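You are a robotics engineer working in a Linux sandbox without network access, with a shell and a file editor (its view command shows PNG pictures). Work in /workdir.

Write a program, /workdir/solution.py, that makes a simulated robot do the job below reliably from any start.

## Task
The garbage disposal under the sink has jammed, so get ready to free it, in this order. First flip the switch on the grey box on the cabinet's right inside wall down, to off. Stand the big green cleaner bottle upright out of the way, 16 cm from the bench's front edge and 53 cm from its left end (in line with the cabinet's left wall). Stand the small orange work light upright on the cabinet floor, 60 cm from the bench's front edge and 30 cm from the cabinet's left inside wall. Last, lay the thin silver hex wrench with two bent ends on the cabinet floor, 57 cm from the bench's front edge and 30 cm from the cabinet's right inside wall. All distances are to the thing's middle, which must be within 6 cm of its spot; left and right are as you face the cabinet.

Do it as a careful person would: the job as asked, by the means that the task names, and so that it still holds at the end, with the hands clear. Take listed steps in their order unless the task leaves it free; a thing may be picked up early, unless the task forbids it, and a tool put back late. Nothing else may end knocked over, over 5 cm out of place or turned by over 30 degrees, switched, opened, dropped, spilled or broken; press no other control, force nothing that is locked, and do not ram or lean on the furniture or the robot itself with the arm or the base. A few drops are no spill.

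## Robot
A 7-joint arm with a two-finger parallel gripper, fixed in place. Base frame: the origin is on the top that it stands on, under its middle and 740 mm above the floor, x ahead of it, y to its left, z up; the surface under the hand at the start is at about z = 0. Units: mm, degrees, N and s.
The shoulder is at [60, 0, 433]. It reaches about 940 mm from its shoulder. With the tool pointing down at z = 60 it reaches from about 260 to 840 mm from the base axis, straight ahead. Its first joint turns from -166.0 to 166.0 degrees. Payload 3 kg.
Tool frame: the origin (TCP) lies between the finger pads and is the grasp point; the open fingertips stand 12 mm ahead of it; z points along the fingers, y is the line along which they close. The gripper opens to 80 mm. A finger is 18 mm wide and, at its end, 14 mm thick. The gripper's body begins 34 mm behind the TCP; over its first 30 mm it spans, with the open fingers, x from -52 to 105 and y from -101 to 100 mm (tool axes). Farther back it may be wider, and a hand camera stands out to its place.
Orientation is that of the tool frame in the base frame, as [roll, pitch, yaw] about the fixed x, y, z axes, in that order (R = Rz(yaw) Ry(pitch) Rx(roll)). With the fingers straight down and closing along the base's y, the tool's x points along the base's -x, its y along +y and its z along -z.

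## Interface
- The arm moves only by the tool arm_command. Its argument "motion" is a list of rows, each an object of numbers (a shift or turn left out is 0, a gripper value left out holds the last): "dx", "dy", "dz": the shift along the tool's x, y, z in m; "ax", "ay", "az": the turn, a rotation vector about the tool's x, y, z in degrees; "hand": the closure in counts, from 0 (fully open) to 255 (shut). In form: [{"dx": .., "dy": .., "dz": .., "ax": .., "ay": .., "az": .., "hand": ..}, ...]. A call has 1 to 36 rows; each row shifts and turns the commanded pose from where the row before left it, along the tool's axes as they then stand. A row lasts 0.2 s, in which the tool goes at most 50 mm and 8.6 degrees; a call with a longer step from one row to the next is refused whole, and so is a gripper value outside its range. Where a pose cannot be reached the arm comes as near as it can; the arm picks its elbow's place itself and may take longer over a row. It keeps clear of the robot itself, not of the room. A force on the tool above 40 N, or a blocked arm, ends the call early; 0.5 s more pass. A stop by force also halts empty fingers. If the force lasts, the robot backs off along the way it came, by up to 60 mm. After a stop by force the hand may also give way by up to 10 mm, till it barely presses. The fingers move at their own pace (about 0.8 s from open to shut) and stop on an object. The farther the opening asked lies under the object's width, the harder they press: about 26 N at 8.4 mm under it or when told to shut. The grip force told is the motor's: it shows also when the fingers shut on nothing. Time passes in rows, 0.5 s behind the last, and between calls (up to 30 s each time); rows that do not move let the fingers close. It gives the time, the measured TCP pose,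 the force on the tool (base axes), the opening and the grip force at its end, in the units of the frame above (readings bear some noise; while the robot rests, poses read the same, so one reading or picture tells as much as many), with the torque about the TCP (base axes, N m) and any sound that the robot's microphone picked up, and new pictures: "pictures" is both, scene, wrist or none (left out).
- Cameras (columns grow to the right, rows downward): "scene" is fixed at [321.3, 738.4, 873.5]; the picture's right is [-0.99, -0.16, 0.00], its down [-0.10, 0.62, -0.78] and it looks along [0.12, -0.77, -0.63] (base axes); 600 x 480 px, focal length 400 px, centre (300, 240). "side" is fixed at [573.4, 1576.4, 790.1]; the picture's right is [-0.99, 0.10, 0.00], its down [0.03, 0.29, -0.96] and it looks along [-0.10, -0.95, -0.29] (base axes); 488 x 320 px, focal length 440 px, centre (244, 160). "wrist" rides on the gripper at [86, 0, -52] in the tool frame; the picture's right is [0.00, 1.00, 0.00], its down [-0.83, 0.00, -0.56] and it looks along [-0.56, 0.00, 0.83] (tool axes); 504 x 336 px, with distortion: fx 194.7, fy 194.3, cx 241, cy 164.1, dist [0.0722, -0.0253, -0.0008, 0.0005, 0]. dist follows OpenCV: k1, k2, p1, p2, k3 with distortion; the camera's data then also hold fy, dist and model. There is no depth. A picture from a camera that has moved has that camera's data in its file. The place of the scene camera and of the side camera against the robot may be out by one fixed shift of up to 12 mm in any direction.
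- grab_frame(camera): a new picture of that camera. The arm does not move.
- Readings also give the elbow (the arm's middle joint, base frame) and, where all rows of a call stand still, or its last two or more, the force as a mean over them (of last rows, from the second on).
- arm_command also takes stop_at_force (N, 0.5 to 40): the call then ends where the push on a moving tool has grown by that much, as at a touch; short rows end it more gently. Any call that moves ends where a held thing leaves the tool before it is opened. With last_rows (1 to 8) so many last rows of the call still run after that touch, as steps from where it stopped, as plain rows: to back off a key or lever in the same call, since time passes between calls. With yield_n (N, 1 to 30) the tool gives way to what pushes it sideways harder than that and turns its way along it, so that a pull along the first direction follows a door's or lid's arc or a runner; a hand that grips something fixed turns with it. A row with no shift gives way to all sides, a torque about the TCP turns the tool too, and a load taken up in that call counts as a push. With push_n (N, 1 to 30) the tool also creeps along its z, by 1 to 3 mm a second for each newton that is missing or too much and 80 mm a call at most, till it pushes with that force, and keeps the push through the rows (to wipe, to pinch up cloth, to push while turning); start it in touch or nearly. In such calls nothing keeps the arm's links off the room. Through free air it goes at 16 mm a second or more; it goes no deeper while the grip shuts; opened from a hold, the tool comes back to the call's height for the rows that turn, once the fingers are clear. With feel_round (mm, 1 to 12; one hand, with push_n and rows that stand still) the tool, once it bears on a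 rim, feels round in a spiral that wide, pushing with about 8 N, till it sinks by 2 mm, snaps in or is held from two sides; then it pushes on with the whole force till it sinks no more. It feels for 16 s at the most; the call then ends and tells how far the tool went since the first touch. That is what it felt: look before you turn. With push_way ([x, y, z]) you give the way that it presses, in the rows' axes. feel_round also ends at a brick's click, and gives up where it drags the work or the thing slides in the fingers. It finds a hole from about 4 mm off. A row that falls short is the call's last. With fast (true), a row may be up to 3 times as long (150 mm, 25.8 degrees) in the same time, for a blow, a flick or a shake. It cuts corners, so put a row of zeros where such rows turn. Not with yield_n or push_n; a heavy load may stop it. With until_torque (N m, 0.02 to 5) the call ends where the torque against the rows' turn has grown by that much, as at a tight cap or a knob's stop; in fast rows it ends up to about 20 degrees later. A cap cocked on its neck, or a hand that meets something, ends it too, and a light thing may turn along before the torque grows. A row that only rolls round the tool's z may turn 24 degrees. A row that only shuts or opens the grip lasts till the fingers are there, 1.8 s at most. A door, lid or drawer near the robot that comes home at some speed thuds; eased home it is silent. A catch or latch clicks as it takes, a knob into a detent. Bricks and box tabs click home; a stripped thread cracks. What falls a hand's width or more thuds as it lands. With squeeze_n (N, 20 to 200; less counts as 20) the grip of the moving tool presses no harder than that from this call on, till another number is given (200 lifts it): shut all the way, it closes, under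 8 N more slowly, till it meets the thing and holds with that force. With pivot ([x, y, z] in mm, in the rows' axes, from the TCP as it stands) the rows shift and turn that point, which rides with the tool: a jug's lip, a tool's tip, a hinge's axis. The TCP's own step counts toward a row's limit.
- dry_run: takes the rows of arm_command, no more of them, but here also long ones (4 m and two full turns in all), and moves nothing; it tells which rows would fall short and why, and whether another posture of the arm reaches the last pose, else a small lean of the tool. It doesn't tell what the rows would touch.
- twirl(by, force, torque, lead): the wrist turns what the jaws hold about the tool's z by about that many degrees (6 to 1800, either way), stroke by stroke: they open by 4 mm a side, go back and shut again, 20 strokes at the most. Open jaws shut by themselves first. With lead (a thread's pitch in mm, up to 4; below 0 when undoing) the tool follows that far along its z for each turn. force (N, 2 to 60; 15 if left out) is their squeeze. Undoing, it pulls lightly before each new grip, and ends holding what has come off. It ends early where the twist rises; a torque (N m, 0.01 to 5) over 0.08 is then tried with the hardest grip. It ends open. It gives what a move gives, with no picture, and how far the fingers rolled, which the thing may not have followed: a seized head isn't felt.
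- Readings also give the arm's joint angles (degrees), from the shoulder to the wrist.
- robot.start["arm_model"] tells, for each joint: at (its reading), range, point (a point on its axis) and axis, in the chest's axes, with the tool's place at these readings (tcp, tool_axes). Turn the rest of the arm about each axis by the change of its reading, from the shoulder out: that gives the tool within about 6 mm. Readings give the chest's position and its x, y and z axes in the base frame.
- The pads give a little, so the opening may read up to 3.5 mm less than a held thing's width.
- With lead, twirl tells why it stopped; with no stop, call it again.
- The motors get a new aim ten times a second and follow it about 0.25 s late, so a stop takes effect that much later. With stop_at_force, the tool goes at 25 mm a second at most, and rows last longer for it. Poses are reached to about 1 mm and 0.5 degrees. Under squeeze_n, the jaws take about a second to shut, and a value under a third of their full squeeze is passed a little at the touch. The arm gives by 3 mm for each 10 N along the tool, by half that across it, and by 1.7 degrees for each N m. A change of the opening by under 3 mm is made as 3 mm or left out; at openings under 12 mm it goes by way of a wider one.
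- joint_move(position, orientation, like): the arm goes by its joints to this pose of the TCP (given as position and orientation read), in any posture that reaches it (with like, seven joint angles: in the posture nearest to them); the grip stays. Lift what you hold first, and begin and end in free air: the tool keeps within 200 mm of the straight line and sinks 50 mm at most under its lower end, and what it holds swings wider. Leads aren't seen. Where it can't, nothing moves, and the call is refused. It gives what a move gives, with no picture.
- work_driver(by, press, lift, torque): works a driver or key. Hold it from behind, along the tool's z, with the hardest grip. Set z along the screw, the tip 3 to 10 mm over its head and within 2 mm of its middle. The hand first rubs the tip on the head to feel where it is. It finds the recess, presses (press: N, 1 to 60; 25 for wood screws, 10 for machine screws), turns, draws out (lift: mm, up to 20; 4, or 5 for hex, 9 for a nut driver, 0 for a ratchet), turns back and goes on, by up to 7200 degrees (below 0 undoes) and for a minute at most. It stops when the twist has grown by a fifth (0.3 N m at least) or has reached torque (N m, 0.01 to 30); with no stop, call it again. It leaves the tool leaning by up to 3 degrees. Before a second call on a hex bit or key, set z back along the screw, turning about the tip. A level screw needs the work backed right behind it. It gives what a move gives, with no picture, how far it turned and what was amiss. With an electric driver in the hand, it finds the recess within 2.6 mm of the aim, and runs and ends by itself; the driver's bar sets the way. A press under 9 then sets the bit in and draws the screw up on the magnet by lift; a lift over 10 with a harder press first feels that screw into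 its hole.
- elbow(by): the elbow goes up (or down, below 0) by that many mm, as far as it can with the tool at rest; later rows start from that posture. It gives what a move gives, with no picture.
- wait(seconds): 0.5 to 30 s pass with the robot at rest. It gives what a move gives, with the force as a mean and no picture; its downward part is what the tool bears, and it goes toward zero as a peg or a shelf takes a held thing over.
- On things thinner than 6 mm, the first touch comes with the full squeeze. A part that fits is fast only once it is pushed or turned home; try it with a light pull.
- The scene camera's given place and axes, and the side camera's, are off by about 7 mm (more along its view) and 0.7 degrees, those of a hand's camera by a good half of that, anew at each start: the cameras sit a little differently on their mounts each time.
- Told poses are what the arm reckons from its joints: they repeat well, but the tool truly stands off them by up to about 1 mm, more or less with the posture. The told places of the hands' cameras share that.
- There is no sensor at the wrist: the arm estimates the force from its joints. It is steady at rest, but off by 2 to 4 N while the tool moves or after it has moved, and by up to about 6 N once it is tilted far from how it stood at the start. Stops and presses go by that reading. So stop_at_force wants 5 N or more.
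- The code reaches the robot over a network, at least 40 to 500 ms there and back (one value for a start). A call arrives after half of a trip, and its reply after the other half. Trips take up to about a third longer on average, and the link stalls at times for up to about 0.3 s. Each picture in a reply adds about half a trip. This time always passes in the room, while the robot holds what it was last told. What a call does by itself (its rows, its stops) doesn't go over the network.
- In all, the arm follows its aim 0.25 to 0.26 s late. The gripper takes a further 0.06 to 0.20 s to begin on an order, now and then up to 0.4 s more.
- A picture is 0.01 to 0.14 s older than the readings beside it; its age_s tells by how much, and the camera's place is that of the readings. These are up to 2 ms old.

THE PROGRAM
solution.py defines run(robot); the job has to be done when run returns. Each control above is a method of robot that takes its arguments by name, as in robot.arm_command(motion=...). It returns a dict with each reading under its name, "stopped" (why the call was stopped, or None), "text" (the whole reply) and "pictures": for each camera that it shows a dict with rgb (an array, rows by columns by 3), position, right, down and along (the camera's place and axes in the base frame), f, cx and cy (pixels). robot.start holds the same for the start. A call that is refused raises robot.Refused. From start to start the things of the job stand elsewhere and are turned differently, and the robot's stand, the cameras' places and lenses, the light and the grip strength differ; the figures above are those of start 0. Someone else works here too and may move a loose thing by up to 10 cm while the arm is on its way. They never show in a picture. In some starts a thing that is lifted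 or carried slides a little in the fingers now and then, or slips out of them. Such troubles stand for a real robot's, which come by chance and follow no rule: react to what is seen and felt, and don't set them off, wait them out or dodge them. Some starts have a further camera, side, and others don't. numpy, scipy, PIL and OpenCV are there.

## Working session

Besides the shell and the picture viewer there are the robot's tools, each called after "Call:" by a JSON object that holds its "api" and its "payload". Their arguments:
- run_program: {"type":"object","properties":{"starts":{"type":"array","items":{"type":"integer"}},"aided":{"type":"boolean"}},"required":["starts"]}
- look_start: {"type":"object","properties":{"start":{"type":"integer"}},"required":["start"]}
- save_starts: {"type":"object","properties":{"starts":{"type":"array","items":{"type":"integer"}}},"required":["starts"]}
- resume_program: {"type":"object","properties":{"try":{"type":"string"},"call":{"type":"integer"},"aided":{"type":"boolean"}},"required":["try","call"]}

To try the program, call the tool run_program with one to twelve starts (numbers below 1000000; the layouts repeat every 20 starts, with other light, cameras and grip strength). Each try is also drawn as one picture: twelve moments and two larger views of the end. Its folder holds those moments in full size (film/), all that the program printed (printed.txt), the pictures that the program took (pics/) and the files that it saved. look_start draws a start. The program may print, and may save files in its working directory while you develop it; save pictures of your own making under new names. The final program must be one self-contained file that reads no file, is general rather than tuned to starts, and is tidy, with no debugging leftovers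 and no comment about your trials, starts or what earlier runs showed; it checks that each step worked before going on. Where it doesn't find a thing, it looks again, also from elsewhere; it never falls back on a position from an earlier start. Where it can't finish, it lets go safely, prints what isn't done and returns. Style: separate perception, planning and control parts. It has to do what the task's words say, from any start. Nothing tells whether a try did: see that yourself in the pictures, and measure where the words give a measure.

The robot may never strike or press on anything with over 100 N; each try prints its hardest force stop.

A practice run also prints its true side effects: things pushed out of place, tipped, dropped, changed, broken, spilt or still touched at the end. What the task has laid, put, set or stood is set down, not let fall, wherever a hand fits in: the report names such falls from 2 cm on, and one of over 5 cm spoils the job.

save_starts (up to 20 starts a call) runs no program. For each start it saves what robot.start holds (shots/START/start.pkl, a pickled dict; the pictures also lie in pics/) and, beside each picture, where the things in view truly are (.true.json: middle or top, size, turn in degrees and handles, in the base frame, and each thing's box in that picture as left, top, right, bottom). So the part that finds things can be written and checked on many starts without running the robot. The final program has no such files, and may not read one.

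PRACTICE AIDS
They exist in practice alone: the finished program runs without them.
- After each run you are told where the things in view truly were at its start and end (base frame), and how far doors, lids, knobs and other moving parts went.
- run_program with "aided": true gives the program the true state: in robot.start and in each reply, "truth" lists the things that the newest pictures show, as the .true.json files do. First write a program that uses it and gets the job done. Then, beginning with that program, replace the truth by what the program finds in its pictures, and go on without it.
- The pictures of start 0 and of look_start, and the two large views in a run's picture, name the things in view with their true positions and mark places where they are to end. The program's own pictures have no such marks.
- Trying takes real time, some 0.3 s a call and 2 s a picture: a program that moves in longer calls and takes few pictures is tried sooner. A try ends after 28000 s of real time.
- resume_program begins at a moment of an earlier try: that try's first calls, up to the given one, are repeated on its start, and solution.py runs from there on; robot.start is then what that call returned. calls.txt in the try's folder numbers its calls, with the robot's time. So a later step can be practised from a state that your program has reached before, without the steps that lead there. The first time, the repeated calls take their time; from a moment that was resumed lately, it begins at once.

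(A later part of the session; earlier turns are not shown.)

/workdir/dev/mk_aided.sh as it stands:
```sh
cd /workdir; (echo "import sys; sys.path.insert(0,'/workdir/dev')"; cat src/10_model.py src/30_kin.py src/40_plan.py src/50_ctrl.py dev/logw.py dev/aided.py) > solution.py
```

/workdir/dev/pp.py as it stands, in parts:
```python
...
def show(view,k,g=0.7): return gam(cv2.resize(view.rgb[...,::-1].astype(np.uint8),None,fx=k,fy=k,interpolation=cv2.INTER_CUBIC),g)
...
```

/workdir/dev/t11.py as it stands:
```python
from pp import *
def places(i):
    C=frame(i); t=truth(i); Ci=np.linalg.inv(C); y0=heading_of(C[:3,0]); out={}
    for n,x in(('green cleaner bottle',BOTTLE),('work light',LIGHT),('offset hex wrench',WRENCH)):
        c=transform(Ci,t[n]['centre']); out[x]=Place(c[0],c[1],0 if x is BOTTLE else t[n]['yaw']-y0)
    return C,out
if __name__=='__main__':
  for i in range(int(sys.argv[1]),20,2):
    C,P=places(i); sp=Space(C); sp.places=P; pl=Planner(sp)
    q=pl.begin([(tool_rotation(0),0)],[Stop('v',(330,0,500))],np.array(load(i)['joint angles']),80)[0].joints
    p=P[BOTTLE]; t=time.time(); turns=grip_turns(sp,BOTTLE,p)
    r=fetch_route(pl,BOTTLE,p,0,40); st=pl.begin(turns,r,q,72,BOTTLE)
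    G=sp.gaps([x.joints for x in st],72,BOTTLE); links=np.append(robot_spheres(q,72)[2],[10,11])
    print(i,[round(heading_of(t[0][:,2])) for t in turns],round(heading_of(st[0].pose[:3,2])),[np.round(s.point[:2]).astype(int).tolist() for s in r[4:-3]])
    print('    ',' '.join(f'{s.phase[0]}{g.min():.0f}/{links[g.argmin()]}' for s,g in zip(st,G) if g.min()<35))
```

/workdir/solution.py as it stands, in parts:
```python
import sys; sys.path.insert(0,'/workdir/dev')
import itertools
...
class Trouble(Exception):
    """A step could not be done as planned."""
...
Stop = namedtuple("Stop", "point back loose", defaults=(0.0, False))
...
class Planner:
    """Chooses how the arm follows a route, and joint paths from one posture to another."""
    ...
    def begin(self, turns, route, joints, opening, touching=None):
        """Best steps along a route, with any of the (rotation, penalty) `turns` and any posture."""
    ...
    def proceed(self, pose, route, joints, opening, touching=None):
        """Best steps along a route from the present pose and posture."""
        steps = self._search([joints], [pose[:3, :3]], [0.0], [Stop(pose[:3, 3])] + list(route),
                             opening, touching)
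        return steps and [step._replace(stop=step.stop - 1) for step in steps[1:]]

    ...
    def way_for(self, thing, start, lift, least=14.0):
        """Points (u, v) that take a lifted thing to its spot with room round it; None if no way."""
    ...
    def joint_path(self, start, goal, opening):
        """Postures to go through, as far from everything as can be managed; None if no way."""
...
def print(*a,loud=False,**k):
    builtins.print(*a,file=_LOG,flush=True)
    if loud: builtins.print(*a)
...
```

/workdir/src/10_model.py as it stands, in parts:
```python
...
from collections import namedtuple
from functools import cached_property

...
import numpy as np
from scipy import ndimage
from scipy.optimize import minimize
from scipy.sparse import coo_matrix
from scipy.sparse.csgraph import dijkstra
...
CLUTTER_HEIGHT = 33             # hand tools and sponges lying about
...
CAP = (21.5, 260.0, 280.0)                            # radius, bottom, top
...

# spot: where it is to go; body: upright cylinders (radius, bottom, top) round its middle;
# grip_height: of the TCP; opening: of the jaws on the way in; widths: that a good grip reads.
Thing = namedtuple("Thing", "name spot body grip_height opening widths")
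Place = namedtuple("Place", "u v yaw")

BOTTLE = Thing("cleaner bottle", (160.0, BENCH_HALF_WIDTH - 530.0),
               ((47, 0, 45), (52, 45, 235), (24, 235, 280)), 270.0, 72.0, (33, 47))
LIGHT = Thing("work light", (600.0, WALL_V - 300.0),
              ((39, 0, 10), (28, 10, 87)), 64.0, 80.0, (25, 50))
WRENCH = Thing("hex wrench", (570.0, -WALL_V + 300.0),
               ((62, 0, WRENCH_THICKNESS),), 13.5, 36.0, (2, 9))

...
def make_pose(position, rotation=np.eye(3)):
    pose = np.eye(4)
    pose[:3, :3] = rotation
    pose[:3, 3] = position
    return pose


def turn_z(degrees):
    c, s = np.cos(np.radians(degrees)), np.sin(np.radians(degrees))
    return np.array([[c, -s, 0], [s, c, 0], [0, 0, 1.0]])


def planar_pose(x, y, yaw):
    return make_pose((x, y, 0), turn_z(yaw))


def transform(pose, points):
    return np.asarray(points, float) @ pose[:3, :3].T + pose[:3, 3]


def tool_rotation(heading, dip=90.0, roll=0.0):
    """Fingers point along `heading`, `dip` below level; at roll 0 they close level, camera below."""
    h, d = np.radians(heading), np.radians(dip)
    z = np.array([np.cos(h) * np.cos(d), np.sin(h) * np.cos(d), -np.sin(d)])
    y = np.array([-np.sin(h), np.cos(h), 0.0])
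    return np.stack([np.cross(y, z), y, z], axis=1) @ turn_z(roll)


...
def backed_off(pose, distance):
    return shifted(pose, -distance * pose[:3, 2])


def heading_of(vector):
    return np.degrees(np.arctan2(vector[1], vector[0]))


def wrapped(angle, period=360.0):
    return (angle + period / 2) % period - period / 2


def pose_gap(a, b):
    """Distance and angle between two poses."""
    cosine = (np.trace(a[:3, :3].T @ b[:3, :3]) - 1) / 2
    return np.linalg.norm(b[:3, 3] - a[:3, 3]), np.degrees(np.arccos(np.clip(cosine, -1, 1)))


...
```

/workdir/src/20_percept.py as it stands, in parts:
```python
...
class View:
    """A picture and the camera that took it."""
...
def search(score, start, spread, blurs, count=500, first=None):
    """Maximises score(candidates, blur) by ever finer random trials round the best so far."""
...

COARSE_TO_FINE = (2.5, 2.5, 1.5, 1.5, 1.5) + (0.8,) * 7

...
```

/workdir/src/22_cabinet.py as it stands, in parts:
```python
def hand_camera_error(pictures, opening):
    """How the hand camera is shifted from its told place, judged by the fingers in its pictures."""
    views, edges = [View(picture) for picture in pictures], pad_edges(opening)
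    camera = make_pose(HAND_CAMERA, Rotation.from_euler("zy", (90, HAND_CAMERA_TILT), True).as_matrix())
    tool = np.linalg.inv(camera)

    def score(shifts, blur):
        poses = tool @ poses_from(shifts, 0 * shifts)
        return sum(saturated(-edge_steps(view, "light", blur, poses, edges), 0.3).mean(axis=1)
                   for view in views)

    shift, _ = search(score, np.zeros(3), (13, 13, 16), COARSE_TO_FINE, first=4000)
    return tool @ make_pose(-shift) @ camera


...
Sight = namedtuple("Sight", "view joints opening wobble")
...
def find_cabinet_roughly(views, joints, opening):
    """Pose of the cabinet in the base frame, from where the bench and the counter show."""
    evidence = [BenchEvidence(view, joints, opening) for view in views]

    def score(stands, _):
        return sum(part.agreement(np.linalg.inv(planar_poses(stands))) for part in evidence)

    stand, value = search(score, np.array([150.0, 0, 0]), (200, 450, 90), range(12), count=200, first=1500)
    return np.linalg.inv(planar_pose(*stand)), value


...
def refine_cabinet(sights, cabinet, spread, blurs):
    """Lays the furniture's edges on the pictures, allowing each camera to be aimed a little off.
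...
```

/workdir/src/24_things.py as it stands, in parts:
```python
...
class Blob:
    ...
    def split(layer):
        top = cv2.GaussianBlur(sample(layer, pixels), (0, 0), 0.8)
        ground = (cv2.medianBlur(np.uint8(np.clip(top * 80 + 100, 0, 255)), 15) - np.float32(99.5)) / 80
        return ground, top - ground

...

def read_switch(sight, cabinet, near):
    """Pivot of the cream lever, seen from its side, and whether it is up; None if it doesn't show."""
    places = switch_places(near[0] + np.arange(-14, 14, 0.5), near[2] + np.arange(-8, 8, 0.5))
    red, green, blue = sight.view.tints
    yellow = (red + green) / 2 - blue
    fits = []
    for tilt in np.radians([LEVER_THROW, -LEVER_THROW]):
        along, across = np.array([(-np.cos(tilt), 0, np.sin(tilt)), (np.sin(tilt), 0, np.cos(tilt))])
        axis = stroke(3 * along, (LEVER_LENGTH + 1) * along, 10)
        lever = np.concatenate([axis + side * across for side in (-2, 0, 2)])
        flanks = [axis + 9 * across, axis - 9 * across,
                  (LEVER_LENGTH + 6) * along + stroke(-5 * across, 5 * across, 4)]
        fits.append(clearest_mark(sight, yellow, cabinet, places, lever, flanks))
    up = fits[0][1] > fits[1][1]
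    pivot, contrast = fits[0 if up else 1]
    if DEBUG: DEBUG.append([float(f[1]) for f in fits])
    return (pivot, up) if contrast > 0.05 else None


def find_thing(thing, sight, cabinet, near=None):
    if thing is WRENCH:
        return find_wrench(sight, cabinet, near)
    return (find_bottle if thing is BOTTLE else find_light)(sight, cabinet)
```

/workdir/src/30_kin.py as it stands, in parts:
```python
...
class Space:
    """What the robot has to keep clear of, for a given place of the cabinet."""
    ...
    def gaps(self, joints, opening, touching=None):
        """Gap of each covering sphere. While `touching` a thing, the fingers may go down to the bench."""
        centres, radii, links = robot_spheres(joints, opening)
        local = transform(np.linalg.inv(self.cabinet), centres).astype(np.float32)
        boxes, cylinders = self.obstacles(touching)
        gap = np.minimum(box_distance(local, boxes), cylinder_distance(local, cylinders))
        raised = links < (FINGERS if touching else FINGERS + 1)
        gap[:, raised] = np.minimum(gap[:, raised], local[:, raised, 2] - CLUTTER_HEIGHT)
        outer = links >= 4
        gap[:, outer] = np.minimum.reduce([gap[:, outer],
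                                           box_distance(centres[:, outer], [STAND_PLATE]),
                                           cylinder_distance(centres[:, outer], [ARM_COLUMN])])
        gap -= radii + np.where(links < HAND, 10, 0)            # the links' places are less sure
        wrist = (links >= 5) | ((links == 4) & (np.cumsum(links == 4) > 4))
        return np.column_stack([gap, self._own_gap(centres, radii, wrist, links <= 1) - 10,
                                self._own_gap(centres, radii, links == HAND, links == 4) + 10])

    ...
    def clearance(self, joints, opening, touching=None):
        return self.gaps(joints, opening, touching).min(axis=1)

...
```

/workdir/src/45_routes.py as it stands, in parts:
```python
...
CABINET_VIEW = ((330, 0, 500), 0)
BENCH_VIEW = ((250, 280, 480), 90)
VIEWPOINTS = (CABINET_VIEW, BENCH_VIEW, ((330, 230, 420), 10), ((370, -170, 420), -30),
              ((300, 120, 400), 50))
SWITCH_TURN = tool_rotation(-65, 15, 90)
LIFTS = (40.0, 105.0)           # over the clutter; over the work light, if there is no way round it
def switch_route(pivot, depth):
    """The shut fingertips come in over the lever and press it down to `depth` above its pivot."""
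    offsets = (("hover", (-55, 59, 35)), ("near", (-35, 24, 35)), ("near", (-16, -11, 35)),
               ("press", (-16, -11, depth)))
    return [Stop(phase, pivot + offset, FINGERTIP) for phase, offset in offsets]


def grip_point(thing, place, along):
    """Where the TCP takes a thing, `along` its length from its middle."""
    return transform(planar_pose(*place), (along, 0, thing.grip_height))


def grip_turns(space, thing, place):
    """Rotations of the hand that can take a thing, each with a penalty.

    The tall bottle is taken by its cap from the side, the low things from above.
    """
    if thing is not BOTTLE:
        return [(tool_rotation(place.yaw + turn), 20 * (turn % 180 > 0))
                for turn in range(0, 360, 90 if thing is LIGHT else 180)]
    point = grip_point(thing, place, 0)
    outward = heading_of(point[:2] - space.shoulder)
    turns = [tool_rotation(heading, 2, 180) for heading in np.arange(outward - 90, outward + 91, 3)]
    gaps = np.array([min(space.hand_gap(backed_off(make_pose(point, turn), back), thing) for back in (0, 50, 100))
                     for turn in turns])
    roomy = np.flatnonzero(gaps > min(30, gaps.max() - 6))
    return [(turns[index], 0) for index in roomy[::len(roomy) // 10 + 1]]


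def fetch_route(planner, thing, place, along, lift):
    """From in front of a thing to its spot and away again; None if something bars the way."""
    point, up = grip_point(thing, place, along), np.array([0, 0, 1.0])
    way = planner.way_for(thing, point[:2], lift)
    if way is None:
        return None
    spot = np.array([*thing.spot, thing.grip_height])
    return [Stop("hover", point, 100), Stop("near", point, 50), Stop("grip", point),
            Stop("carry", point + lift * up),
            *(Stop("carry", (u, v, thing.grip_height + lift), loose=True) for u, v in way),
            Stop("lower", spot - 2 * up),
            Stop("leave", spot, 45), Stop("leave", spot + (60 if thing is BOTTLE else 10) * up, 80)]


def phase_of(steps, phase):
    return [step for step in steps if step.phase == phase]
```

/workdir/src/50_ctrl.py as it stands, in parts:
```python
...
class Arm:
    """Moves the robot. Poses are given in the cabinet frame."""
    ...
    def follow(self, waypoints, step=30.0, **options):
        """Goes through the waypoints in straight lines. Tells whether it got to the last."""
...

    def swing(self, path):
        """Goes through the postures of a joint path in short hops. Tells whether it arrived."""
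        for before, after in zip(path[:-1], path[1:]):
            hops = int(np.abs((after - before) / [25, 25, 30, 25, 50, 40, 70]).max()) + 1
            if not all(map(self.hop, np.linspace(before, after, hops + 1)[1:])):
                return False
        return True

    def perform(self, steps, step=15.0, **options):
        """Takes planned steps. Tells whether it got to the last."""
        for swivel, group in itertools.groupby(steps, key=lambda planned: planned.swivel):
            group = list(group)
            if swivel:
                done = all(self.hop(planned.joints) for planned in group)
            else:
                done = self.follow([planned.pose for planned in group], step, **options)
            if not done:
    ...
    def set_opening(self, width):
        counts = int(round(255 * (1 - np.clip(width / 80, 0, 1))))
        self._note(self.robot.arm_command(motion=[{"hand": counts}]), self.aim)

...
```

```bash
cd /workdir; python - <<'E'
import re
def sub(f,a,b,n=1):
    s=open(f).read(); assert s.count(a)>=1,(f,a); open(f,'w').write(s.replace(a,b) if n==0 else s.replace(a,b,n))
sub('src/10_model.py','from scipy import ndimage\nfrom scipy.optimize import minimize\n','')
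sub('src/10_model.py','''# spot: where it is to go; body: upright cylinders (radius, bottom, top) round its middle;
# grip_height: of the TCP; opening: of the jaws on the way in; widths: that a good grip reads.
Thing = namedtuple("Thing", "name spot body grip_height opening widths")''','''# spot: where it is to go; body: upright cylinders (radius, bottom, top) round its middle;
# grip_height: of the TCP; holds: places along it to grip, the best first; symmetry: turn between
# like grips; opening: of the jaws on the way in; widths: that a good grip reads.
Thing = namedtuple("Thing", "name spot body grip_height holds symmetry opening widths")''')
sub('src/10_model.py','270.0, 72.0, (33, 47))','270.0, (0,), 360, 72.0, (33, 47))')
sub('src/10_model.py','64.0, 80.0, (25, 50))','64.0, (0,), 90, 80.0, (25, 50))')
sub('src/10_model.py','13.5, 36.0, (2, 9))','13.5, (0, 20, -20), 180, 36.0, (2, 9))\nTHINGS = (BOTTLE, LIGHT, WRENCH)')
sub('src/10_model.py','''def wrapped(angle''','''def level_distance(a, b):
    return np.hypot(a[0] - b[0], a[1] - b[1])


def wrapped(angle''')
sub('src/30_kin.py','''        gap[:, raised] = np.minimum(gap[:, raised], local[:, raised, 2] - CLUTTER_HEIGHT)
''','''        unseen = CLUTTER_HEIGHT if self.places else CAP[2]      # before the survey, anything may stand there
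        gap[:, raised] = np.minimum(gap[:, raised], local[:, raised, 2] - unseen)
''')
sub('src/45_routes.py','''        return [(tool_rotation(place.yaw + turn), 20 * (turn % 180 > 0))
                for turn in range(0, 360, 90 if thing is LIGHT else 180)]''','''        return [(tool_rotation(place.yaw + turn), 20 * (turn % 180 > 0))
                for turn in range(0, 360, thing.symmetry)]''')
sub('src/45_routes.py','outward + 91, 3)]','outward + 91, 2)]')
sub('src/45_routes.py','gaps.max() - 6))','gaps.max() - 3))')
s=open('src/45_routes.py').read()
a=s.index('def fetch_route'); b=s.index('def phase_of')
s=s[:a]+'''def approach_route(thing, place, along):
    point = grip_point(thing, place, along)
    return [Stop("hover", point, 100), Stop("near", point, 50), Stop("grip", point)]


def delivery_routes(planner, thing, start):
    """Routes that take a thing from the TCP at `start` to its spot and leave it, the lowest first."""
    up, spot = np.array([0, 0, 1.0]), np.array([*thing.spot, thing.grip_height])
    for lift in LIFTS:
        way = planner.way_for(thing, start[:2], lift)
        if way is None:
            continue
        height = thing.grip_height + lift
        setting_off = start[:2] + (way[0] - start[:2]) * 35 / max(level_distance(way[0], start), 35)
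        yield [Stop("carry", (*start[:2], max(start[2], height - 13))),
               *(Stop("carry", (u, v, height), loose=True) for u, v in (setting_off, *way)),
               Stop("lower", spot - 2 * up),
               Stop("leave", spot, 45), Stop("leave", spot + (60 if thing is BOTTLE else 10) * up, 80)]


def plan_fetch(planner, thing, along, joints):
    """Steps from in front of a thing to its spot; failing that, only to a place for a closer look."""
    place = planner.space.places[thing]
    turns, approach = grip_turns(planner.space, thing, place), approach_route(thing, place, along)
    for delivery in delivery_routes(planner, thing, approach[-1].point):
        steps = planner.begin(turns, approach + delivery, joints, thing.opening, thing)
        if steps:
            return steps
    return planner.begin(turns, [approach[0]._replace(back=120)], joints, thing.opening)


def plan_onward(planner, thing, approach, pose, joints):
    """Steps from the present pose through what is left of the approach and on to the spot."""
    start = approach[-1].point if approach else pose[:3, 3]
    for delivery in delivery_routes(planner, thing, start):
        steps = planner.proceed(pose, approach + delivery, joints, thing.opening, thing)
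        if steps:
            return steps
    return None


def phase_of(steps, *phases):
    return [step for step in steps if step.phase in phases]


'''
open('src/45_routes.py','w').write(s)
E
cat > src/60_job.py <<'E'
class Eyes:
    """Takes pictures, moving the hand camera as needed, and keeps the map of the room up to date."""

    def __init__(self, arm, planner):
        self.arm, self.planner, self.space = arm, planner, planner.space
        self.mount_error = np.eye(4)

    def look(self):
        return self._sight(self.arm.picture("wrist"))

    def _sight(self, picture):
        return Sight(View(picture, self.mount_error), self.arm.joints, self.arm.opening, 0)

    def go_to(self, viewpoint):
        """Tells whether the hand got there."""
        point, heading = viewpoint
        steps = self.planner.begin([(tool_rotation(heading), 0)], [Stop("view", point)],
                                   self.arm.joints, self.arm.opening)
        return bool(steps) and self.arm.travel(self.planner, steps[0].joints)

    def find_cabinet(self, pictures):
        """First roughly from the fixed cameras, then closely with the hand camera."""
        for _ in range(3):
            if self._fit_from_afar(pictures) > 0.4:
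                break
            self.arm.follow([backed_off(self.arm.pose, 30)], stop_at_force=8)
            pictures = {camera: self.arm.picture(camera) for camera in pictures}
        else:
            raise Trouble("the cabinet doesn't show in the pictures")
        sights = []
        for viewpoint in VIEWPOINTS:
            if not self.go_to(viewpoint):
                continue
            picture = self.arm.picture("wrist")
            if not sights:
                self.mount_error = hand_camera_error([pictures["wrist"], picture], self.arm.opening)
            sights.append(self._sight(picture))
            self.arm.set_opening(0)             # open fingers hide more
            if len(sights) > 1:
                cabinet, fit = refine_cabinet(sights, self.space.cabinet, (40, 40, 5), CLOSE_BLURS)
                if fit > 0.35:
                    self.space.cabinet = cabinet
                    return
        raise Trouble("the cabinet's edges don't show in the hand camera")

    def _fit_from_afar(self, pictures):
        joints, opening = self.arm.joints, self.arm.opening
        self.mount_error = hand_camera_error([pictures["wrist"]], opening)
        fixed = [View(picture) for camera, picture in pictures.items() if camera != "wrist"]
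        sights = [Sight(view, joints, opening, 0.7) for view in fixed] + [self._sight(pictures["wrist"])]
        self.space.cabinet, fit = refine_cabinet(sights, find_cabinet_roughly(fixed, joints, opening),
                                                 (60, 60, 7), DISTANT_BLURS)
        return fit

    def seek(self, name, find):
        """Looks for something from where the hand is, and then from one viewpoint after another."""
        for viewpoint in (None, *VIEWPOINTS):
            if viewpoint is None or self.go_to(viewpoint):
                found = find(self.look(), self.space.cabinet)
                if found is not None:
                    return found
        raise Trouble(f"the {name} is nowhere to be seen")

    def locate(self, thing):
        self.space.places[thing] = self.seek(
            thing.name, partial(find_thing, thing, near=self.space.places.get(thing)))
        return self.space.places[thing]

    def glance_at(self, thing):
        """Where a thing is, as seen from where the hand is; None if it doesn't show."""
        place = find_thing(thing, self.look(), self.space.cabinet, self.space.places[thing])
        self.space.places[thing] = place or self.space.places[thing]
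        return place


class Job:
    """The steps of the task."""

    ATTEMPTS = 7

    def __init__(self, robot):
        self.start = robot.start
        self.space = Space(np.eye(4))
        self.planner = Planner(self.space)
        self.arm = Arm(robot, self.space)
        self.eyes = Eyes(self.arm, self.planner)

    def survey(self):
        self.eyes.find_cabinet(self.start["pictures"])
        for thing in THINGS:
            self.eyes.locate(thing)

    def switch_off(self):
        pivot = self.eyes.seek("switch", find_switch)
        self.arm.set_opening(0)
        steps = self.planner.begin([(SWITCH_TURN, 0)], switch_route(pivot, SWITCH_DEPTHS[0]),
                                   self.arm.joints, 0, "switch")
        if not steps or not self.arm.travel(self.planner, steps[0].joints):
            raise Trouble("the switch is out of reach")
        lever = read_switch(self.eyes.look(), self.space.cabinet, pivot)
        for depth in SWITCH_DEPTHS:
            clicked = self._press_lever(lever.pivot if lever else pivot, depth)
            lever = read_switch(self.eyes.look(), self.space.cabinet, pivot)
            if (not lever.up) if lever else clicked:
                return
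        raise Trouble("the switch stays on")

    def _press_lever(self, pivot, depth):
        """Presses the lever down and comes back. Tells whether it clicked."""
        *way_in, pressed = (backed_off(make_pose(stop.point, SWITCH_TURN), stop.back)
                            for stop in switch_route(pivot, depth))
        clicked = False
        if self.arm.follow(way_in, step=10, stop_at_force=12):
            self.arm.follow([pressed], step=4, stop_at_force=12)
            clicked = "click" in self.arm.reading["text"]
            self.arm.follow(way_in[:0:-1], step=15)
        self.arm.follow(way_in[:1], step=15)
        return clicked

    def put_on_spot(self, thing):
        holds = itertools.cycle(thing.holds)
        along = next(holds)
        for _ in range(self.ATTEMPTS):
            steps = self._reach_for(thing, along)
            if steps and self._grip(thing, steps):
                self._deliver(thing, steps)
            else:
                along = next(holds) if steps else along
                self._draw_back(thing)
            if level_distance(self.eyes.locate(thing), thing.spot) < 35:
                return
        raise Trouble(f"the {thing.name} could not be moved to its spot")

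    def _reach_for(self, thing, along):
        """Brings the open jaws close to a thing, aiming anew on the way. Gives the steps, or None."""
        self.arm.set_opening(thing.opening)
        steps = plan_fetch(self.planner, thing, along, self.arm.joints)
        if not steps or not self.arm.travel(self.planner, steps[0].joints):
            return None
        steps = self._aim_at(thing, along, 0)
        if not steps or not self.arm.perform(phase_of(steps, "hover", "near")):
            return None
        return self._aim_at(thing, along, 1)

    def _aim_at(self, thing, along, stop):
        """Steps from this stop of the approach on, after a new look; None if the thing has moved far."""
        before, now = self.space.places[thing], self.eyes.glance_at(thing)
        if now is None:
            return None
        turn = wrapped(now.yaw - before.yaw, thing.symmetry)
        if level_distance(now, before) > 30 or abs(turn) > 15:
            return None
        self.space.places[thing] = now = now._replace(yaw=before.yaw + turn)
        pose = make_pose(self.arm.pose[:3, 3], turn_z(turn) @ self.arm.pose[:3, :3])
        return plan_onward(self.planner, thing, approach_route(thing, now, along)[stop:], pose, self.arm.joints)

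    def _grip(self, thing, steps):
        """Feels its way in and shuts the jaws. Tells whether they hold the thing."""
        way_in = phase_of(steps, "near", "grip")
        self.arm.perform(way_in, step=5, stop_at_force=8)
        if pose_gap(self.arm.pose, way_in[-1].pose)[0] > 3:
            return False
        self.arm.set_opening(0)
        return self._holds(thing)

    def _holds(self, thing):
        return thing.widths[0] <= self.arm.opening <= thing.widths[1]

    def _deliver(self, thing, steps):
        """Carries a gripped thing to its spot, or as far as it gets, and leaves it there."""
        for _ in range(3):
            arrived = self.arm.perform(phase_of(steps, "carry"))
            if arrived or not self._holds(thing):
                break
            steps = plan_onward(self.planner, thing, [], self.arm.pose, self.arm.joints)
            if not steps:
                break
        self.space.places[thing] = Place(*self.arm.pose[:2, 3], 0.0)
        if self._holds(thing):
            self._lower(thing)
        self.arm.set_opening(thing.opening)
        if not (arrived and self.arm.perform(phase_of(steps, "leave"))):
            self._draw_back(thing)

    def _lower(self, thing):
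        """Goes down till the bench bears the thing, which may have slid in the fingers."""
        down = make_pose((*self.arm.pose[:2, 3], thing.grip_height - 2), self.arm.pose[:3, :3])
        for force in (8, 12):
            self.arm.follow([down], step=5, stop_at_force=force)
            if self.arm.pose[2, 3] < thing.grip_height + 4:
                break

    def _draw_back(self, thing):
        """Opens the jaws and takes them off a thing, as far as there is room."""
        self.arm.set_opening(thing.opening)
        pose = self.arm.pose
        for back in (80, 50, 25):
            steps = self.planner.proceed(pose, [Stop("leave", pose[:3, 3], back)], self.arm.joints,
                                         thing.opening, thing)
            if steps:
                self.arm.perform(steps)
                break

    def check_over(self):
        """Looks at the result from above and puts right what has moved since."""
        for _ in range(3):
            astray = []
            for viewpoint, things in ((BENCH_VIEW, [BOTTLE]), (CABINET_VIEW, [LIGHT, WRENCH])):
                self.eyes.go_to(viewpoint)
                astray += [thing for thing in things if level_distance(self.eyes.locate(thing), thing.spot) > 45]
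            if not astray:
                return
            for thing in astray:
                self.put_on_spot(thing)
        raise Trouble("things keep leaving their spots")


def run(robot):
    job = Job(robot)
    steps = [("look over the cabinet", job.survey), ("switch the disposal off", job.switch_off),
             *((f"put the {thing.name} on its spot", partial(job.put_on_spot, thing)) for thing in THINGS),
             ("check the result", job.check_over)]
    for index, (_, step) in enumerate(steps):
        try:
            step()
        except Trouble as trouble:
            print(f"Stopped, as {trouble}. Not done: {'; '.join(name for name, _ in steps[index:])}.")
            if index:
                job.eyes.go_to(CABINET_VIEW)
            return
    print("The switch is off and all three things are on their spots.")
E
python - <<'E'
def sub(f,a,b,n=1):
    s=open(f).read(); assert s.count(a)>=1,(f,a); open(f,'w').write(s.replace(a,b) if n==0 else s.replace(a,b,n))
import os; os.chdir('/workdir')
sub('src/10_model.py','import cached_property','import cached_property, partial')
sub('src/20_percept.py','COARSE_TO_FINE = (2.5, 2.5, 1.5, 1.5, 1.5) + (0.8,) * 7','''# Blur of the picture, in pixels, for each round of a search.
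FINGER_BLURS = (2.5,) * 2 + (1.5,) * 3 + (0.8,) * 7
DISTANT_BLURS = (6,) * 3 + (4,) * 4 + (2.5,) * 4 + (1.5,) * 3
CLOSE_BLURS = (4,) * 3 + (2.5,) * 3 + (1.5,) * 3 + (1,) * 3''')
sub('src/22_cabinet.py','COARSE_TO_FINE','FINGER_BLURS')
sub('src/22_cabinet.py','''    stand, value = search(score, np.array([150.0, 0, 0]), (200, 450, 90), range(12), count=200, first=1500)
    return np.linalg.inv(planar_pose(*stand)), value''','''    stand, _ = search(score, np.array([150.0, 0, 0]), (200, 450, 90), range(12), count=200, first=1500)
    return np.linalg.inv(planar_pose(*stand))''')
sub('src/24_things.py','def read_switch','Lever = namedtuple("Lever", "pivot up")\n\n\ndef read_switch')
sub('src/24_things.py','return (pivot, up) if','return Lever(pivot, up) if')
sub('src/45_routes.py','''VIEWPOINTS = (CABINET_VIEW, BENCH_VIEW,''','''VIEWPOINTS = (BENCH_VIEW, CABINET_VIEW,''')
sub('src/45_routes.py','LIFTS = ','SWITCH_DEPTHS = (12.0, 8.0, 4.0)\nLIFTS = ')
sub('src/50_ctrl.py','''    def swing(self, path):
        """Goes through the postures of a joint path in short hops. Tells whether it arrived."""
        for before, after in zip(path[:-1], path[1:]):
            hops = int(np.abs((after - before) / [25, 25, 30, 25, 50, 40, 70]).max()) + 1
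            if not all(map(self.hop, np.linspace(before, after, hops + 1)[1:])):
                return False
        return True
''','''    def swing(self, path):
        """Goes through the postures of a joint path in short hops. Tells whether it arrived."""
        for before, after in zip(path[:-1], path[1:]):
            hops = int(np.abs((after - before) / [25, 25, 30, 25, 50, 40, 70]).max()) + 1
            if not all(map(self.hop, np.linspace(before, after, hops + 1)[1:])):
                return False
        return True

    def travel(self, planner, joints):
        """Goes to any posture by a clear path. Tells whether it arrived."""
        for _ in range(3):
            path = planner.joint_path(self.joints, joints, self.opening)
            if path is not None and self.swing(path):
                return True
        return False
''')
E
cat > dev/wrap.py <<'E'


import time as _time, builtins as _b, pickle as _pk
DEBUG=[0]
_LOG=open('log.txt','w'); _REC=[]; _J=[]
def _log(*a): _b.print(*a,file=_LOG,flush=True)
def _r(x):
    if x is None or isinstance(x,(bool,np.bool_,str)): return x
    if isinstance(x,Thing): return x.name
    if isinstance(x,np.ndarray) and x.shape==(4,4): return _r([x[0,3],x[1,3],x[2,3],heading_of(x[:3,0])])
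    if isinstance(x,(tuple,list,np.ndarray)): return [_r(y) for y in x]
    return round(float(x),2 if abs(x)<2 else 1)
class Log:
    def __init__(s,robot): s.r=robot; s.start=robot.start; s.Refused=robot.Refused; s.n=0; s.pics=0
    def __getattr__(s,name):
        f=getattr(s.r,name)
        def g(**k):
            s.n+=1
            try: r=f(**k)
            except s.Refused as x: _log(s.n,name,'REFUSED',x); raise
            if name!='grab_frame':
                extra=[l[:90] for l in r['text'].split('\n') if l.split(':')[0] not in('clock','position','orientation','ft_force','ft_torque','gripper_width','grasp_force','joint angles','elbow','chest position','chest axes',"joints allow a turn about the tool's z of",'pictures','mean force')]
                if name!='joint_move' or extra:
                    _log(s.n,name[:5],'t',r['clock'],transform(np.linalg.inv(_J[0].space.cabinet),r['position']).round(1).tolist(),'q',np.round(r['joint angles']).astype(int).tolist(),'F',r['ft_force'],'w',r['gripper_width'],r['grasp_force'],extra or '')
            else:
                _REC.append(dict(n=s.n,camera=k['camera'],joints=_J[0].arm.joints,opening=_J[0].arm.opening,cabinet=_J[0].space.cabinet,mount=_J[0].eyes.mount_error,pose=_J[0].arm.pose)); _pk.dump(_REC,open('rec.pkl','wb'))
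            return r
        return g
def _trace(name,show=_r):
    f=globals()[name]
    def g(*a,**k):
        t=_time.time(); del DEBUG[1:]; r=f(*a,**k)
        _log('   #',_J[0].arm.robot.n,name,a[0].name if isinstance(a[0],Thing) else '',show(r),_r(DEBUG[1:]) or '','%.1fs'%(_time.time()-t)); return r
    globals()[name]=g
def _steps(st):
    if not st: return 'NOPLAN'
    sp=_J[0].space; th=_J[1]
    return (len(st),int(sum(x.swivel for x in st)),'gap',float(sp.clearance([x.joints for x in st],th.opening,th).min().round()),'h',round(heading_of(st[0].pose[:3,1])-90),'top',round(max(x.pose[2,3] for x in st if x.phase in('carry','hover') )))
for _n in('refine_cabinet','find_cabinet_roughly','hand_camera_error','find_thing','find_switch','read_switch'): _trace(_n)
for _n in('plan_fetch','plan_onward'): _trace(_n,_steps)
_put=Job.put_on_spot
def _put2(s,thing): _J[1:]=[thing]; _log('=====',thing.name); return _put(s,thing)
Job.put_on_spot=_put2
_init=Job.__init__
def _init2(s,robot): _init(s,robot); _J[:]=[s]
Job.__init__=_init2
_jp=Planner.joint_path
def _jp2(s,a,b,o):
    t=_time.time(); p=_jp(s,a,b,o)
    _log('   # path',p and (len(p),float(min(s.space.clearance(np.linspace(x,y,20),o).min() for x,y in zip(p[:-1],p[1:])).round())),_r(b),'%.1fs'%(_time.time()-t)); return p
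Planner.joint_path=_jp2
_run=run
def run(robot): _run(Log(robot))
E
cat > dev/mk.sh <<'E'
cd /workdir; python - "$@" <<'P'
import glob,sys,re
s='\n\n\n'.join(open(f).read().strip('\n') for f in sorted(glob.glob('src/[1-6]*.py')))+'\n'
if 'dev' in sys.argv: s+=open('dev/wrap.py').read()
else: s=re.sub(r'(?m)^ *if DEBUG:.*\n','',s)
open('solution.py','w').write(s)
P
E
sh dev/mk.sh dev; python -m pyflakes solution.py 2>&1 | head; cd dev; sed -i 's/r=fetch_route(pl,BOTTLE,p,0,40); st=pl.begin(turns,r,q,72,BOTTLE)/st=plan_fetch(pl,BOTTLE,0,q)/; s/,\[np.round(s.point\[:2\]).astype(int).tolist() for s in r\[4:-3\]\])/)/' t11.py; export OMP_NUM_THREADS=1; python t11.py 0 > o1.txt & python t11.py 1 > o2.txt; wait; cat o1.txt o2.txt
```

```text
python3.13: No module named pyflakes
0 [29, 31, 33] 29
     g25/7 g15/7 c16/7 c16/7 c19/7 c22/7 c22/7 c34/7
2 [28, 30, 32] 28
     g26/7 g14/7 c14/7 c14/7 c16/7 c16/7 c21/7 c27/7 c34/10 c32/10
4 [28, 30, 32] 28
     g25/7 g15/7 c15/7 c15/7 c21/7 c26/7 c33/7 l35/2 l31/2 l29/2 l31/2
6 [26, 28, 30, 32] 26
     g24/7 g13/7 c13/7 c13/7 c18/7 c29/7 c29/7
8 [28, 30, 32] 28
     g26/7 g15/7 c15/7 c15/7 c21/7 c26/7 c34/7 c29/7 c28/7 c33/7 l34/2 l30/2
10 [27, 29, 31] 27
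     g25/7 g14/7 c14/7 c14/7 c18/7 c27/4 c27/4 l32/2
12 [26, 28, 30, 32] 26
     g24/7 g13/7 c13/7 c13/7 c16/7 c27/7
14 [26, 28, 30, 32] 26
     g24/7 g13/7 c13/7 c13/7 c16/7 c27/7
16 [28, 30, 32] 28
     g25/7 g15/7 c15/7 c15/7 c21/7 c27/7 c34/7 c31/7 c29/7 c29/7
18 [28, 30, 32] 28
     g25/7 g15/7 c15/7 c15/7 c19/7 c26/7 c26/7 l33/2 l31/2 l32/2
1 [27, 29, 31] 29
     n35/7 g24/7 g17/7 c17/7 c17/7 c20/7 c26/7 l32/2 l28/2 l32/2
3 [28, 30, 32] 28
     g25/7 g15/7 c15/7 c15/7 c18/7 c29/7 c35/4 l34/2 l27/2
5 [26, 28, 30, 32] 26
     g24/7 g13/7 c13/7 c13/7 c22/7 c25/7 c31/6 c31/7 c28/7 c27/7 c30/7
7 [28, 30, 32] 30
     n33/7 g22/7 g16/7 c16/7 c15/4 c22/7 c26/6 c26/6 c32/6 l34/2 l30/2 l30/2
9 [27, 29, 31] 29
     n35/7 g24/7 g17/7 c17/7 c17/7 c20/7 c26/7 l31/2 l28/2 l32/2
11 [28, 30, 32] 28
     g26/7 g15/7 c15/7 c15/7 c22/7 c25/7 c34/6 l31/2
13 [26, 28, 30, 32] 26
     g24/7 g13/7 c13/7 c13/7 c22/7 c25/7 c31/6 c30/7 c27/7 c27/7 l33/2 l33/2
15 [28, 30, 32] 28
     g25/7 g15/7 c15/7 c15/7 c19/7 c26/7 c26/7 l31/2 l30/2 l31/2
17 [26, 28, 30, 32] 26
     g24/7 g13/7 c13/7 c13/7 c18/7 c29/7 c29/7 c34/10 c33/10
19 [26, 28, 30, 32] 26
     g24/7 g13/7 c13/7 c13/7 c22/7 c24/7 c31/6 c32/7
```

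Call:
{"api": "run_program", "payload": {"starts": [100,101]}}

```text
start 100: the program ran to its end; ended at 147 s after 77 calls; force stops 0; side effects: none; picture: runs/010_start100/film.png
truly, at the start (base frame, mm): disposal switch middle [197.0, -464.0, 306.0], turned to 25.0 degrees (shut -25.0, open 25.0); green cleaner bottle middle [818.0, -33.0, 138.0], turned 97.0 degrees; bench front strip top [145.0, 138.0, 0.0], turned -135.0 degrees; work light middle [498.0, 84.0, 41.0], turned -107.0 degrees; sink cabinet floor top [410.0, -269.0, 0.0], turned -135.0 degrees; offset hex wrench middle [375.0, -7.0, 3.0], turned -123.0 degrees
truly, at the end (base frame, mm): disposal switch middle [197.0, -464.0, 294.0], turned to -25.0 degrees (shut -25.0, open 25.0); green cleaner bottle middle [473.0, 406.0, 138.0], turned 104.0 degrees; bench front strip top [145.0, 138.0, 0.0], turned -135.0 degrees; work light middle [575.0, -94.0, 41.0], turned -88.0 degrees; sink cabinet floor top [410.0, -269.0, 0.0], turned -135.0 degrees; offset hex wrench middle [361.0, -275.0, 3.0], turned -123.0 degrees
truly, parts that move: disposal switch turns from -25 (shut) to 25 (open) degrees: 25 at the start, -25 to 25 on the way, -25 at the end; work light button slides from 0 (shut) to 3 (open) mm: -0 at the start, -0 to 0.1 on the way, -0 at the end; tank temperature dial turns from -70 (shut) to 70 (open) degrees: 0 at the start, 0 to 0 on the way, 0 at the end; right cabinet door turns from 0 (shut) to 178 (open) degrees: 177 at the start, 177 to 177 on the way, 177 at the end; left cabinet door turns from 0 (shut) to 178 (open) degrees: 177 at the start, 177 to 177 on the way, 177 at the end; strap clasp turns from 0 (shut) to 90 (open) degrees: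 0 at the start, 0 to 0 on the way, 0 at the end; extinguisher strap turns from 0 (shut) to 115 (open) degrees: 0 at the start, 0 to 0 on the way, 0 at the end; spray bottle trigger turns from 0 (shut) to 20 (open) degrees: -0 at the start, -0 to -0 on the way, -0 at the end
The switch is off and all three things are on their spots.

start 101: the program ran to its end; ended at 154 s after 86 calls; force stops 0; side effects: none; picture: runs/010_start101/film.png
truly, at the start (base frame, mm): green cleaner bottle middle [602.0, 505.0, 138.0], turned 142.0 degrees; work light middle [280.0, 366.0, 41.0], turned -3.0 degrees; sink cabinet floor top [480.0, 50.0, 0.0], turned -90.0 degrees; offset hex wrench middle [279.0, 228.0, 3.0], turned -2.0 degrees
truly, at the end (base frame, mm): disposal switch middle [467.0, -239.0, 294.0], turned to -25.0 degrees (shut -25.0, open 25.0); green cleaner bottle middle [47.0, 587.0, 138.0], turned 178.0 degrees; work light middle [480.0, 291.0, 41.0], turned -3.0 degrees; sink cabinet floor top [480.0, 50.0, 0.0], turned -90.0 degrees; offset hex wrench middle [452.0, 12.0, 3.0], turned 18.0 degrees
truly, parts that move: work light button slides from 0 (shut) to 3 (open) mm: -0 at the start, -0 to -0 on the way, -0 at the end; disposal switch turns from -25 (shut) to 25 (open) degrees: 25 at the start, -25 to 25 on the way, -25 at the end; tank temperature dial turns from -70 (shut) to 70 (open) degrees: 0 at the start, 0 to 0 on the way, 0 at the end; right cabinet door turns from 0 (shut) to 178 (open) degrees: 177 at the start, 177 to 177 on the way, 177 at the end; left cabinet door turns from 0 (shut) to 178 (open) degrees: 177 at the start, 177 to 177 on the way, 177 at the end; strap clasp turns from 0 (shut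) to 90 (open) degrees: 0 at the start, 0 to 0 on the way, 0 at the end; extinguisher strap turns from 0 (shut) to 115 (open) degrees: 0 at the start, 0 to 0 on the way, 0 at the end
The switch is off and all three things are on their spots.
```

```bash
cd /workdir; ls runs/010_start100 runs/010_start100/film; cat runs/010_start100/log.txt | cut -c1-210; cat runs/010_start100/printed.txt; head -5 runs/010_start100/calls.txt | cut -c1-300
```

```text
runs/010_start100:
calls.txt
film
film.png
log.txt
pics
printed.txt
rec.pkl
solution.py

runs/010_start100/film:
00_0s.png
01_13s.png
02_24s.png
03_38s.png
04_53s.png
05_68s.png
06_75s.png
07_91s.png
08_101s.png
09_116s.png
10_136s.png
11_147s.png
   # 0 hand_camera_error  [-0.58, -3.6, -2.6, 0.0]  0.1s
   # 0 find_cabinet_roughly  [64.4, 219.8, 0.0, -45.2]  2.8s
   # 0 refine_cabinet  [[60.4, 224.7, 0.0, -45.0], 0.59]  3.6s
   # path (2, 60.0) [15.9, -19.9, 15.6, 131.7, 5.7, 67.6, -16.5] 0.0s
   # 2 hand_camera_error  [-0.57, -3.5, -2.6, 0.0]  0.2s
3 arm_c t 9.5 [250.0, 280.2, 479.8] q [16, -20, 15, 132, 6, 68, -16] F [1.1, -1.1, -1.1] w 0.0 34.5 
   # path (2, 49.0) [11.4, -63.6, -9.1, 156.5, -8.2, 86.9, 52.8] 0.0s
7 arm_c t 13.7 [330.0, 0.0, 500.0] q [10, -64, -8, 157, -7, 87, 51] F [1.6, 0.8, 0.1] w 0.0 33.7 
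   # 7 refine_cabinet  [[58.2, 226.6, 0.0, -45.2], 0.45]  1.5s
   # 8 find_thing cleaner bottle [716.8, 352.8, 0.0] [[1.0, 0.7, 0.97]] 0.2s
   # 9 find_thing work light [414.3, 209.9, -58.6] [[0.95, 0.68, 0.76]] 0.4s
   # 10 find_thing hex wrench [390.1, 57.1, 102.0] [[0.6]] 1.8s
   # 11 find_switch  [599.0, -389.0, 304.0] [[0.55]] 0.4s
12 arm_c t 19.2 [332.9, 1.2, 500.0] q [10, -64, -8, 157, -7, 87, 51] F [1.6, 0.9, 0.3] w 0.0 33.9 
   # path (3, 45.0) [-51.5, -15.2, 2.7, 164.9, -107.4, 62.2, -119.6] 0.2s
   # 18 read_switch  [[601.0, -389.0, 299.0], np.True_] [[0.11, 0.04]] 0.0s
19 arm_c t 31.8 [579.8, -389.8, 337.1] q [-55, -6, -6, 155, -119, 58, -118] F [-6.1, 2.7, -3.1] w 0.0 34.4 
20 arm_c t 33.6 [580.2, -389.5, 315.4] q [-54, -2, -6, 155, -121, 59, -114] F [-5.2, 4.0, 1.8] w 0.0 34.5 ['heard: click']
21 arm_c t 35.2 [561.2, -354.5, 337.8] q [-52, -10, -4, 160, -114, 60, -118] F [-5.8, 0.2, -2.7] w 0.0 33.6 
22 arm_c t 36.4 [541.4, -320.0, 337.2] q [-48, -14, 0, 164, -108, 63, -119] F [-5.9, 0.7, -3.9] w 0.0 33.5 
   # 23 read_switch  [[602.0, -389.0, 298.5], np.False_] [[-0.0, 0.09]] 0.0s
===== cleaner bottle
24 arm_c t 38.0 [541.4, -319.8, 337.2] q [-48, -14, 0, 164, -108, 63, -119] F [-5.8, 0.8, -3.8] w 72.0 0.1 
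   # 24 plan_fetch  (40, 0, 'gap', 18.0, 'h', -151, 'top', 310)  2.3s
   # path (3, 46.0) [55.6, 42.6, -50.5, 123.8, -147.5, 50.2, 13.9] 0.1s
   # 30 find_thing cleaner bottle [720.6, 357.7, 0.0] [[1.0, 0.64, 0.91]] 0.2s
   # 30 plan_onward  (47, 0, 'gap', 13.0, 'h', -151, 'top', 310)  1.8s
31 arm_c t 52.5 [676.2, 334.0, 271.3] q [48, 48, -47, 112, -148, 45, 14] F [-1.1, 0.8, -2.5] w 72.0 0.1 
   # 32 find_thing cleaner bottle [719.3, 356.9, 0.0] [[1.0, 0.55, 0.99]] 0.2s
   # 32 plan_onward  (42, 0, 'gap', 14.0, 'h', -151, 'top', 310)  1.9s
33 arm_c t 58.1 [718.7, 356.8, 269.7] q [42, 53, -46, 101, -148, 40, 14] F [-1.4, 0.6, -1.8] w 72.0 0.0 
34 arm_c t 59.8 [719.1, 356.5, 269.8] q [42, 53, -46, 101, -149, 41, 14] F [0.0, -0.5, -0.9] w 42.0 44.0 
35 arm_c t 67.6 [368.5, 379.0, 310.9] q [85, 25, -47, 136, -114, 60, -15] F [-0.2, 0.8, -7.3] w 42.0 43.9 
36 arm_c t 72.0 [160.4, 438.1, 311.3] q [96, 32, -35, 122, -87, 69, -31] F [0.5, 0.7, -9.6] w 42.3 43.6 
37 arm_c t 74.8 [160.1, 438.8, 270.8] q [94, 37, -32, 120, -86, 68, -27] F [-0.4, 1.8, -3.9] w 42.3 44.0 ['stopped in row 9: the force on the tool changed by as much as was asked; the commanded pos']
38 arm_c t 75.8 [160.1, 439.0, 270.8] q [94, 38, -32, 120, -86, 69, -27] F [-2.2, -1.1, -1.0] w 72.5 0.7 
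39 arm_c t 78.4 [89.8, 401.8, 332.6] q [101, 26, -30, 124, -82, 78, -34] F [0.1, 0.4, -1.7] w 72.2 0.0 
   # 40 find_thing cleaner bottle [164.8, 421.9, 0.0] [[1.0, 0.47, 1.0]] 0.2s
===== work light
41 arm_c t 79.7 [90.1, 401.7, 332.8] q [101, 26, -30, 124, -82, 78, -34] F [0.4, 1.1, -0.9] w 80.1 0.0 
   # 41 plan_fetch  (22, 0, 'gap', 33.0, 'h', -239, 'top', 164)  0.7s
   # path (3, 55.0) [64.7, 25.8, -46.7, 143.5, 47.1, 25.7, -99.4] 0.0s
   # 45 find_thing work light [412.0, 213.9, -60.1] [[0.91, 0.82, 0.89]] 0.3s
   # 45 plan_onward  (27, 0, 'gap', 38.0, 'h', -240, 'top', 164)  0.2s
46 arm_c t 90.5 [411.8, 213.7, 114.5] q [52, 32, -32, 140, 55, 21, -104] F [-1.5, -1.4, -3.2] w 80.1 0.0 
   # 47 find_thing work light [411.3, 213.9, -60.5] [[0.94, 0.86, 0.93]] 0.6s
   # 47 plan_onward  (22, 0, 'gap', 31.0, 'h', -240, 'top', 104)  0.4s
48 arm_c t 94.8 [411.4, 214.5, 64.9] q [46, 40, -25, 135, 64, 18, -111] F [-1.2, 0.0, 0.5] w 80.1 0.0 
49 arm_c t 96.0 [411.2, 214.3, 64.7] q [46, 40, -25, 135, 64, 18, -111] F [0.0, -0.3, 0.0] w 29.7 43.8 
50 arm_c t 101.2 [600.5, 140.9, 104.6] q [27, 41, -33, 124, 49, 28, -136] F [-1.3, 1.2, -2.7] w 21.8 43.8 
51 arm_c t 102.4 [600.4, 140.0, 104.3] q [27, 41, -33, 125, 49, 28, -137] F [-1.0, -0.4, -1.6] w 80.1 0.1 
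52 arm_c t 104.6 [599.9, 140.8, 153.3] q [32, 35, -40, 128, 44, 32, -133] F [-0.5, -1.2, -1.4] w 80.1 0.2 
   # 53 find_thing work light [591.7, 143.0, -41.2] [[0.99, 0.75, 0.8]] 0.5s
===== hex wrench
54 arm_c t 106.4 [600.3, 140.4, 153.8] q [32, 35, -40, 127, 43, 32, -133] F [-0.6, -0.9, -2.4] w 36.1 0.1 
   # 54 plan_fetch  (26, 0, 'gap', 13.0, 'h', -258, 'top', 114)  1.2s
   # path (3, 31.0) [69.0, 32.5, -49.5, 157.3, 89.6, 24.2, -122.0] 0.0s
   # 58 find_thing hex wrench [391.0, 60.9, 102.1] [[0.67]] 0.4s
   # 58 plan_onward  (31, 0, 'gap', 13.0, 'h', -258, 'top', 114)  0.5s
59 arm_c t 116.5 [391.2, 61.0, 63.7] q [60, 42, -39, 151, 102, 26, -131] F [0.1, -0.3, -2.8] w 36.1 0.1 
   # 60 find_thing hex wrench [391.5, 59.9, 102.3] [[0.6]] 0.5s
   # 60 plan_onward  (26, 0, 'gap', 13.0, 'h', -258, 'top', 54)  0.6s
61 arm_c t 120.9 [391.4, 60.5, 13.1] q [58, 53, -35, 144, 112, 29, -137] F [1.1, -1.0, 0.8] w 36.1 0.0 
62 arm_c t 122.1 [391.5, 60.4, 13.2] q [58, 53, -35, 144, 111, 29, -137] F [1.2, -0.9, 0.9] w 5.6 43.6 
63 arm_c t 128.1 [569.7, -139.9, 53.2] q [29, 62, -53, 138, 96, 46, -160] F [1.1, 0.4, -0.7] w 5.6 43.9 
64 arm_c t 130.7 [570.2, -139.6, 14.4] q [25, 67, -48, 134, 101, 44, -162] F [0.1, 0.0, -2.9] w 5.6 43.8 ['stopped in row 9: the force on the tool changed by as much as was asked; the commanded pos']
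65 arm_c t 131.9 [570.2, -139.6, 14.4] q [25, 67, -48, 134, 101, 44, -162] F [0.1, 0.0, -2.5] w 35.8 0.1 
66 arm_c t 134.1 [569.0, -139.8, 102.9] q [33, 56, -60, 142, 89, 46, -156] F [1.3, -0.7, -3.0] w 35.8 0.1 
   # 67 find_thing hex wrench [571.6, -137.9, 102.9] [[0.67]] 0.4s
   # path (2, 41.0) [52.1, -20.3, -16.8, 131.9, -6.2, 67.7, -6.2] 0.0s
   # 72 find_thing cleaner bottle [166.9, 420.9, 0.0] [[1.0, 0.56, 0.99]] 0.2s
   # path (2, 78.0) [35.9, -70.6, -23.6, 155.5, -22.2, 93.2, 71.5] 0.0s
   # 76 find_thing work light [593.7, 138.8, -46.4] [[0.93, 0.72, 0.54]] 0.3s
   # 77 find_thing hex wrench [571.3, -143.2, 101.8] [[0.5]] 0.5s
The switch is off and all three things are on their spots.
1 7.8 s joint_move
2 7.9 s grab_frame
3 9.5 s arm_command
4 11.2 s joint_move
5 12.8 s joint_move
```

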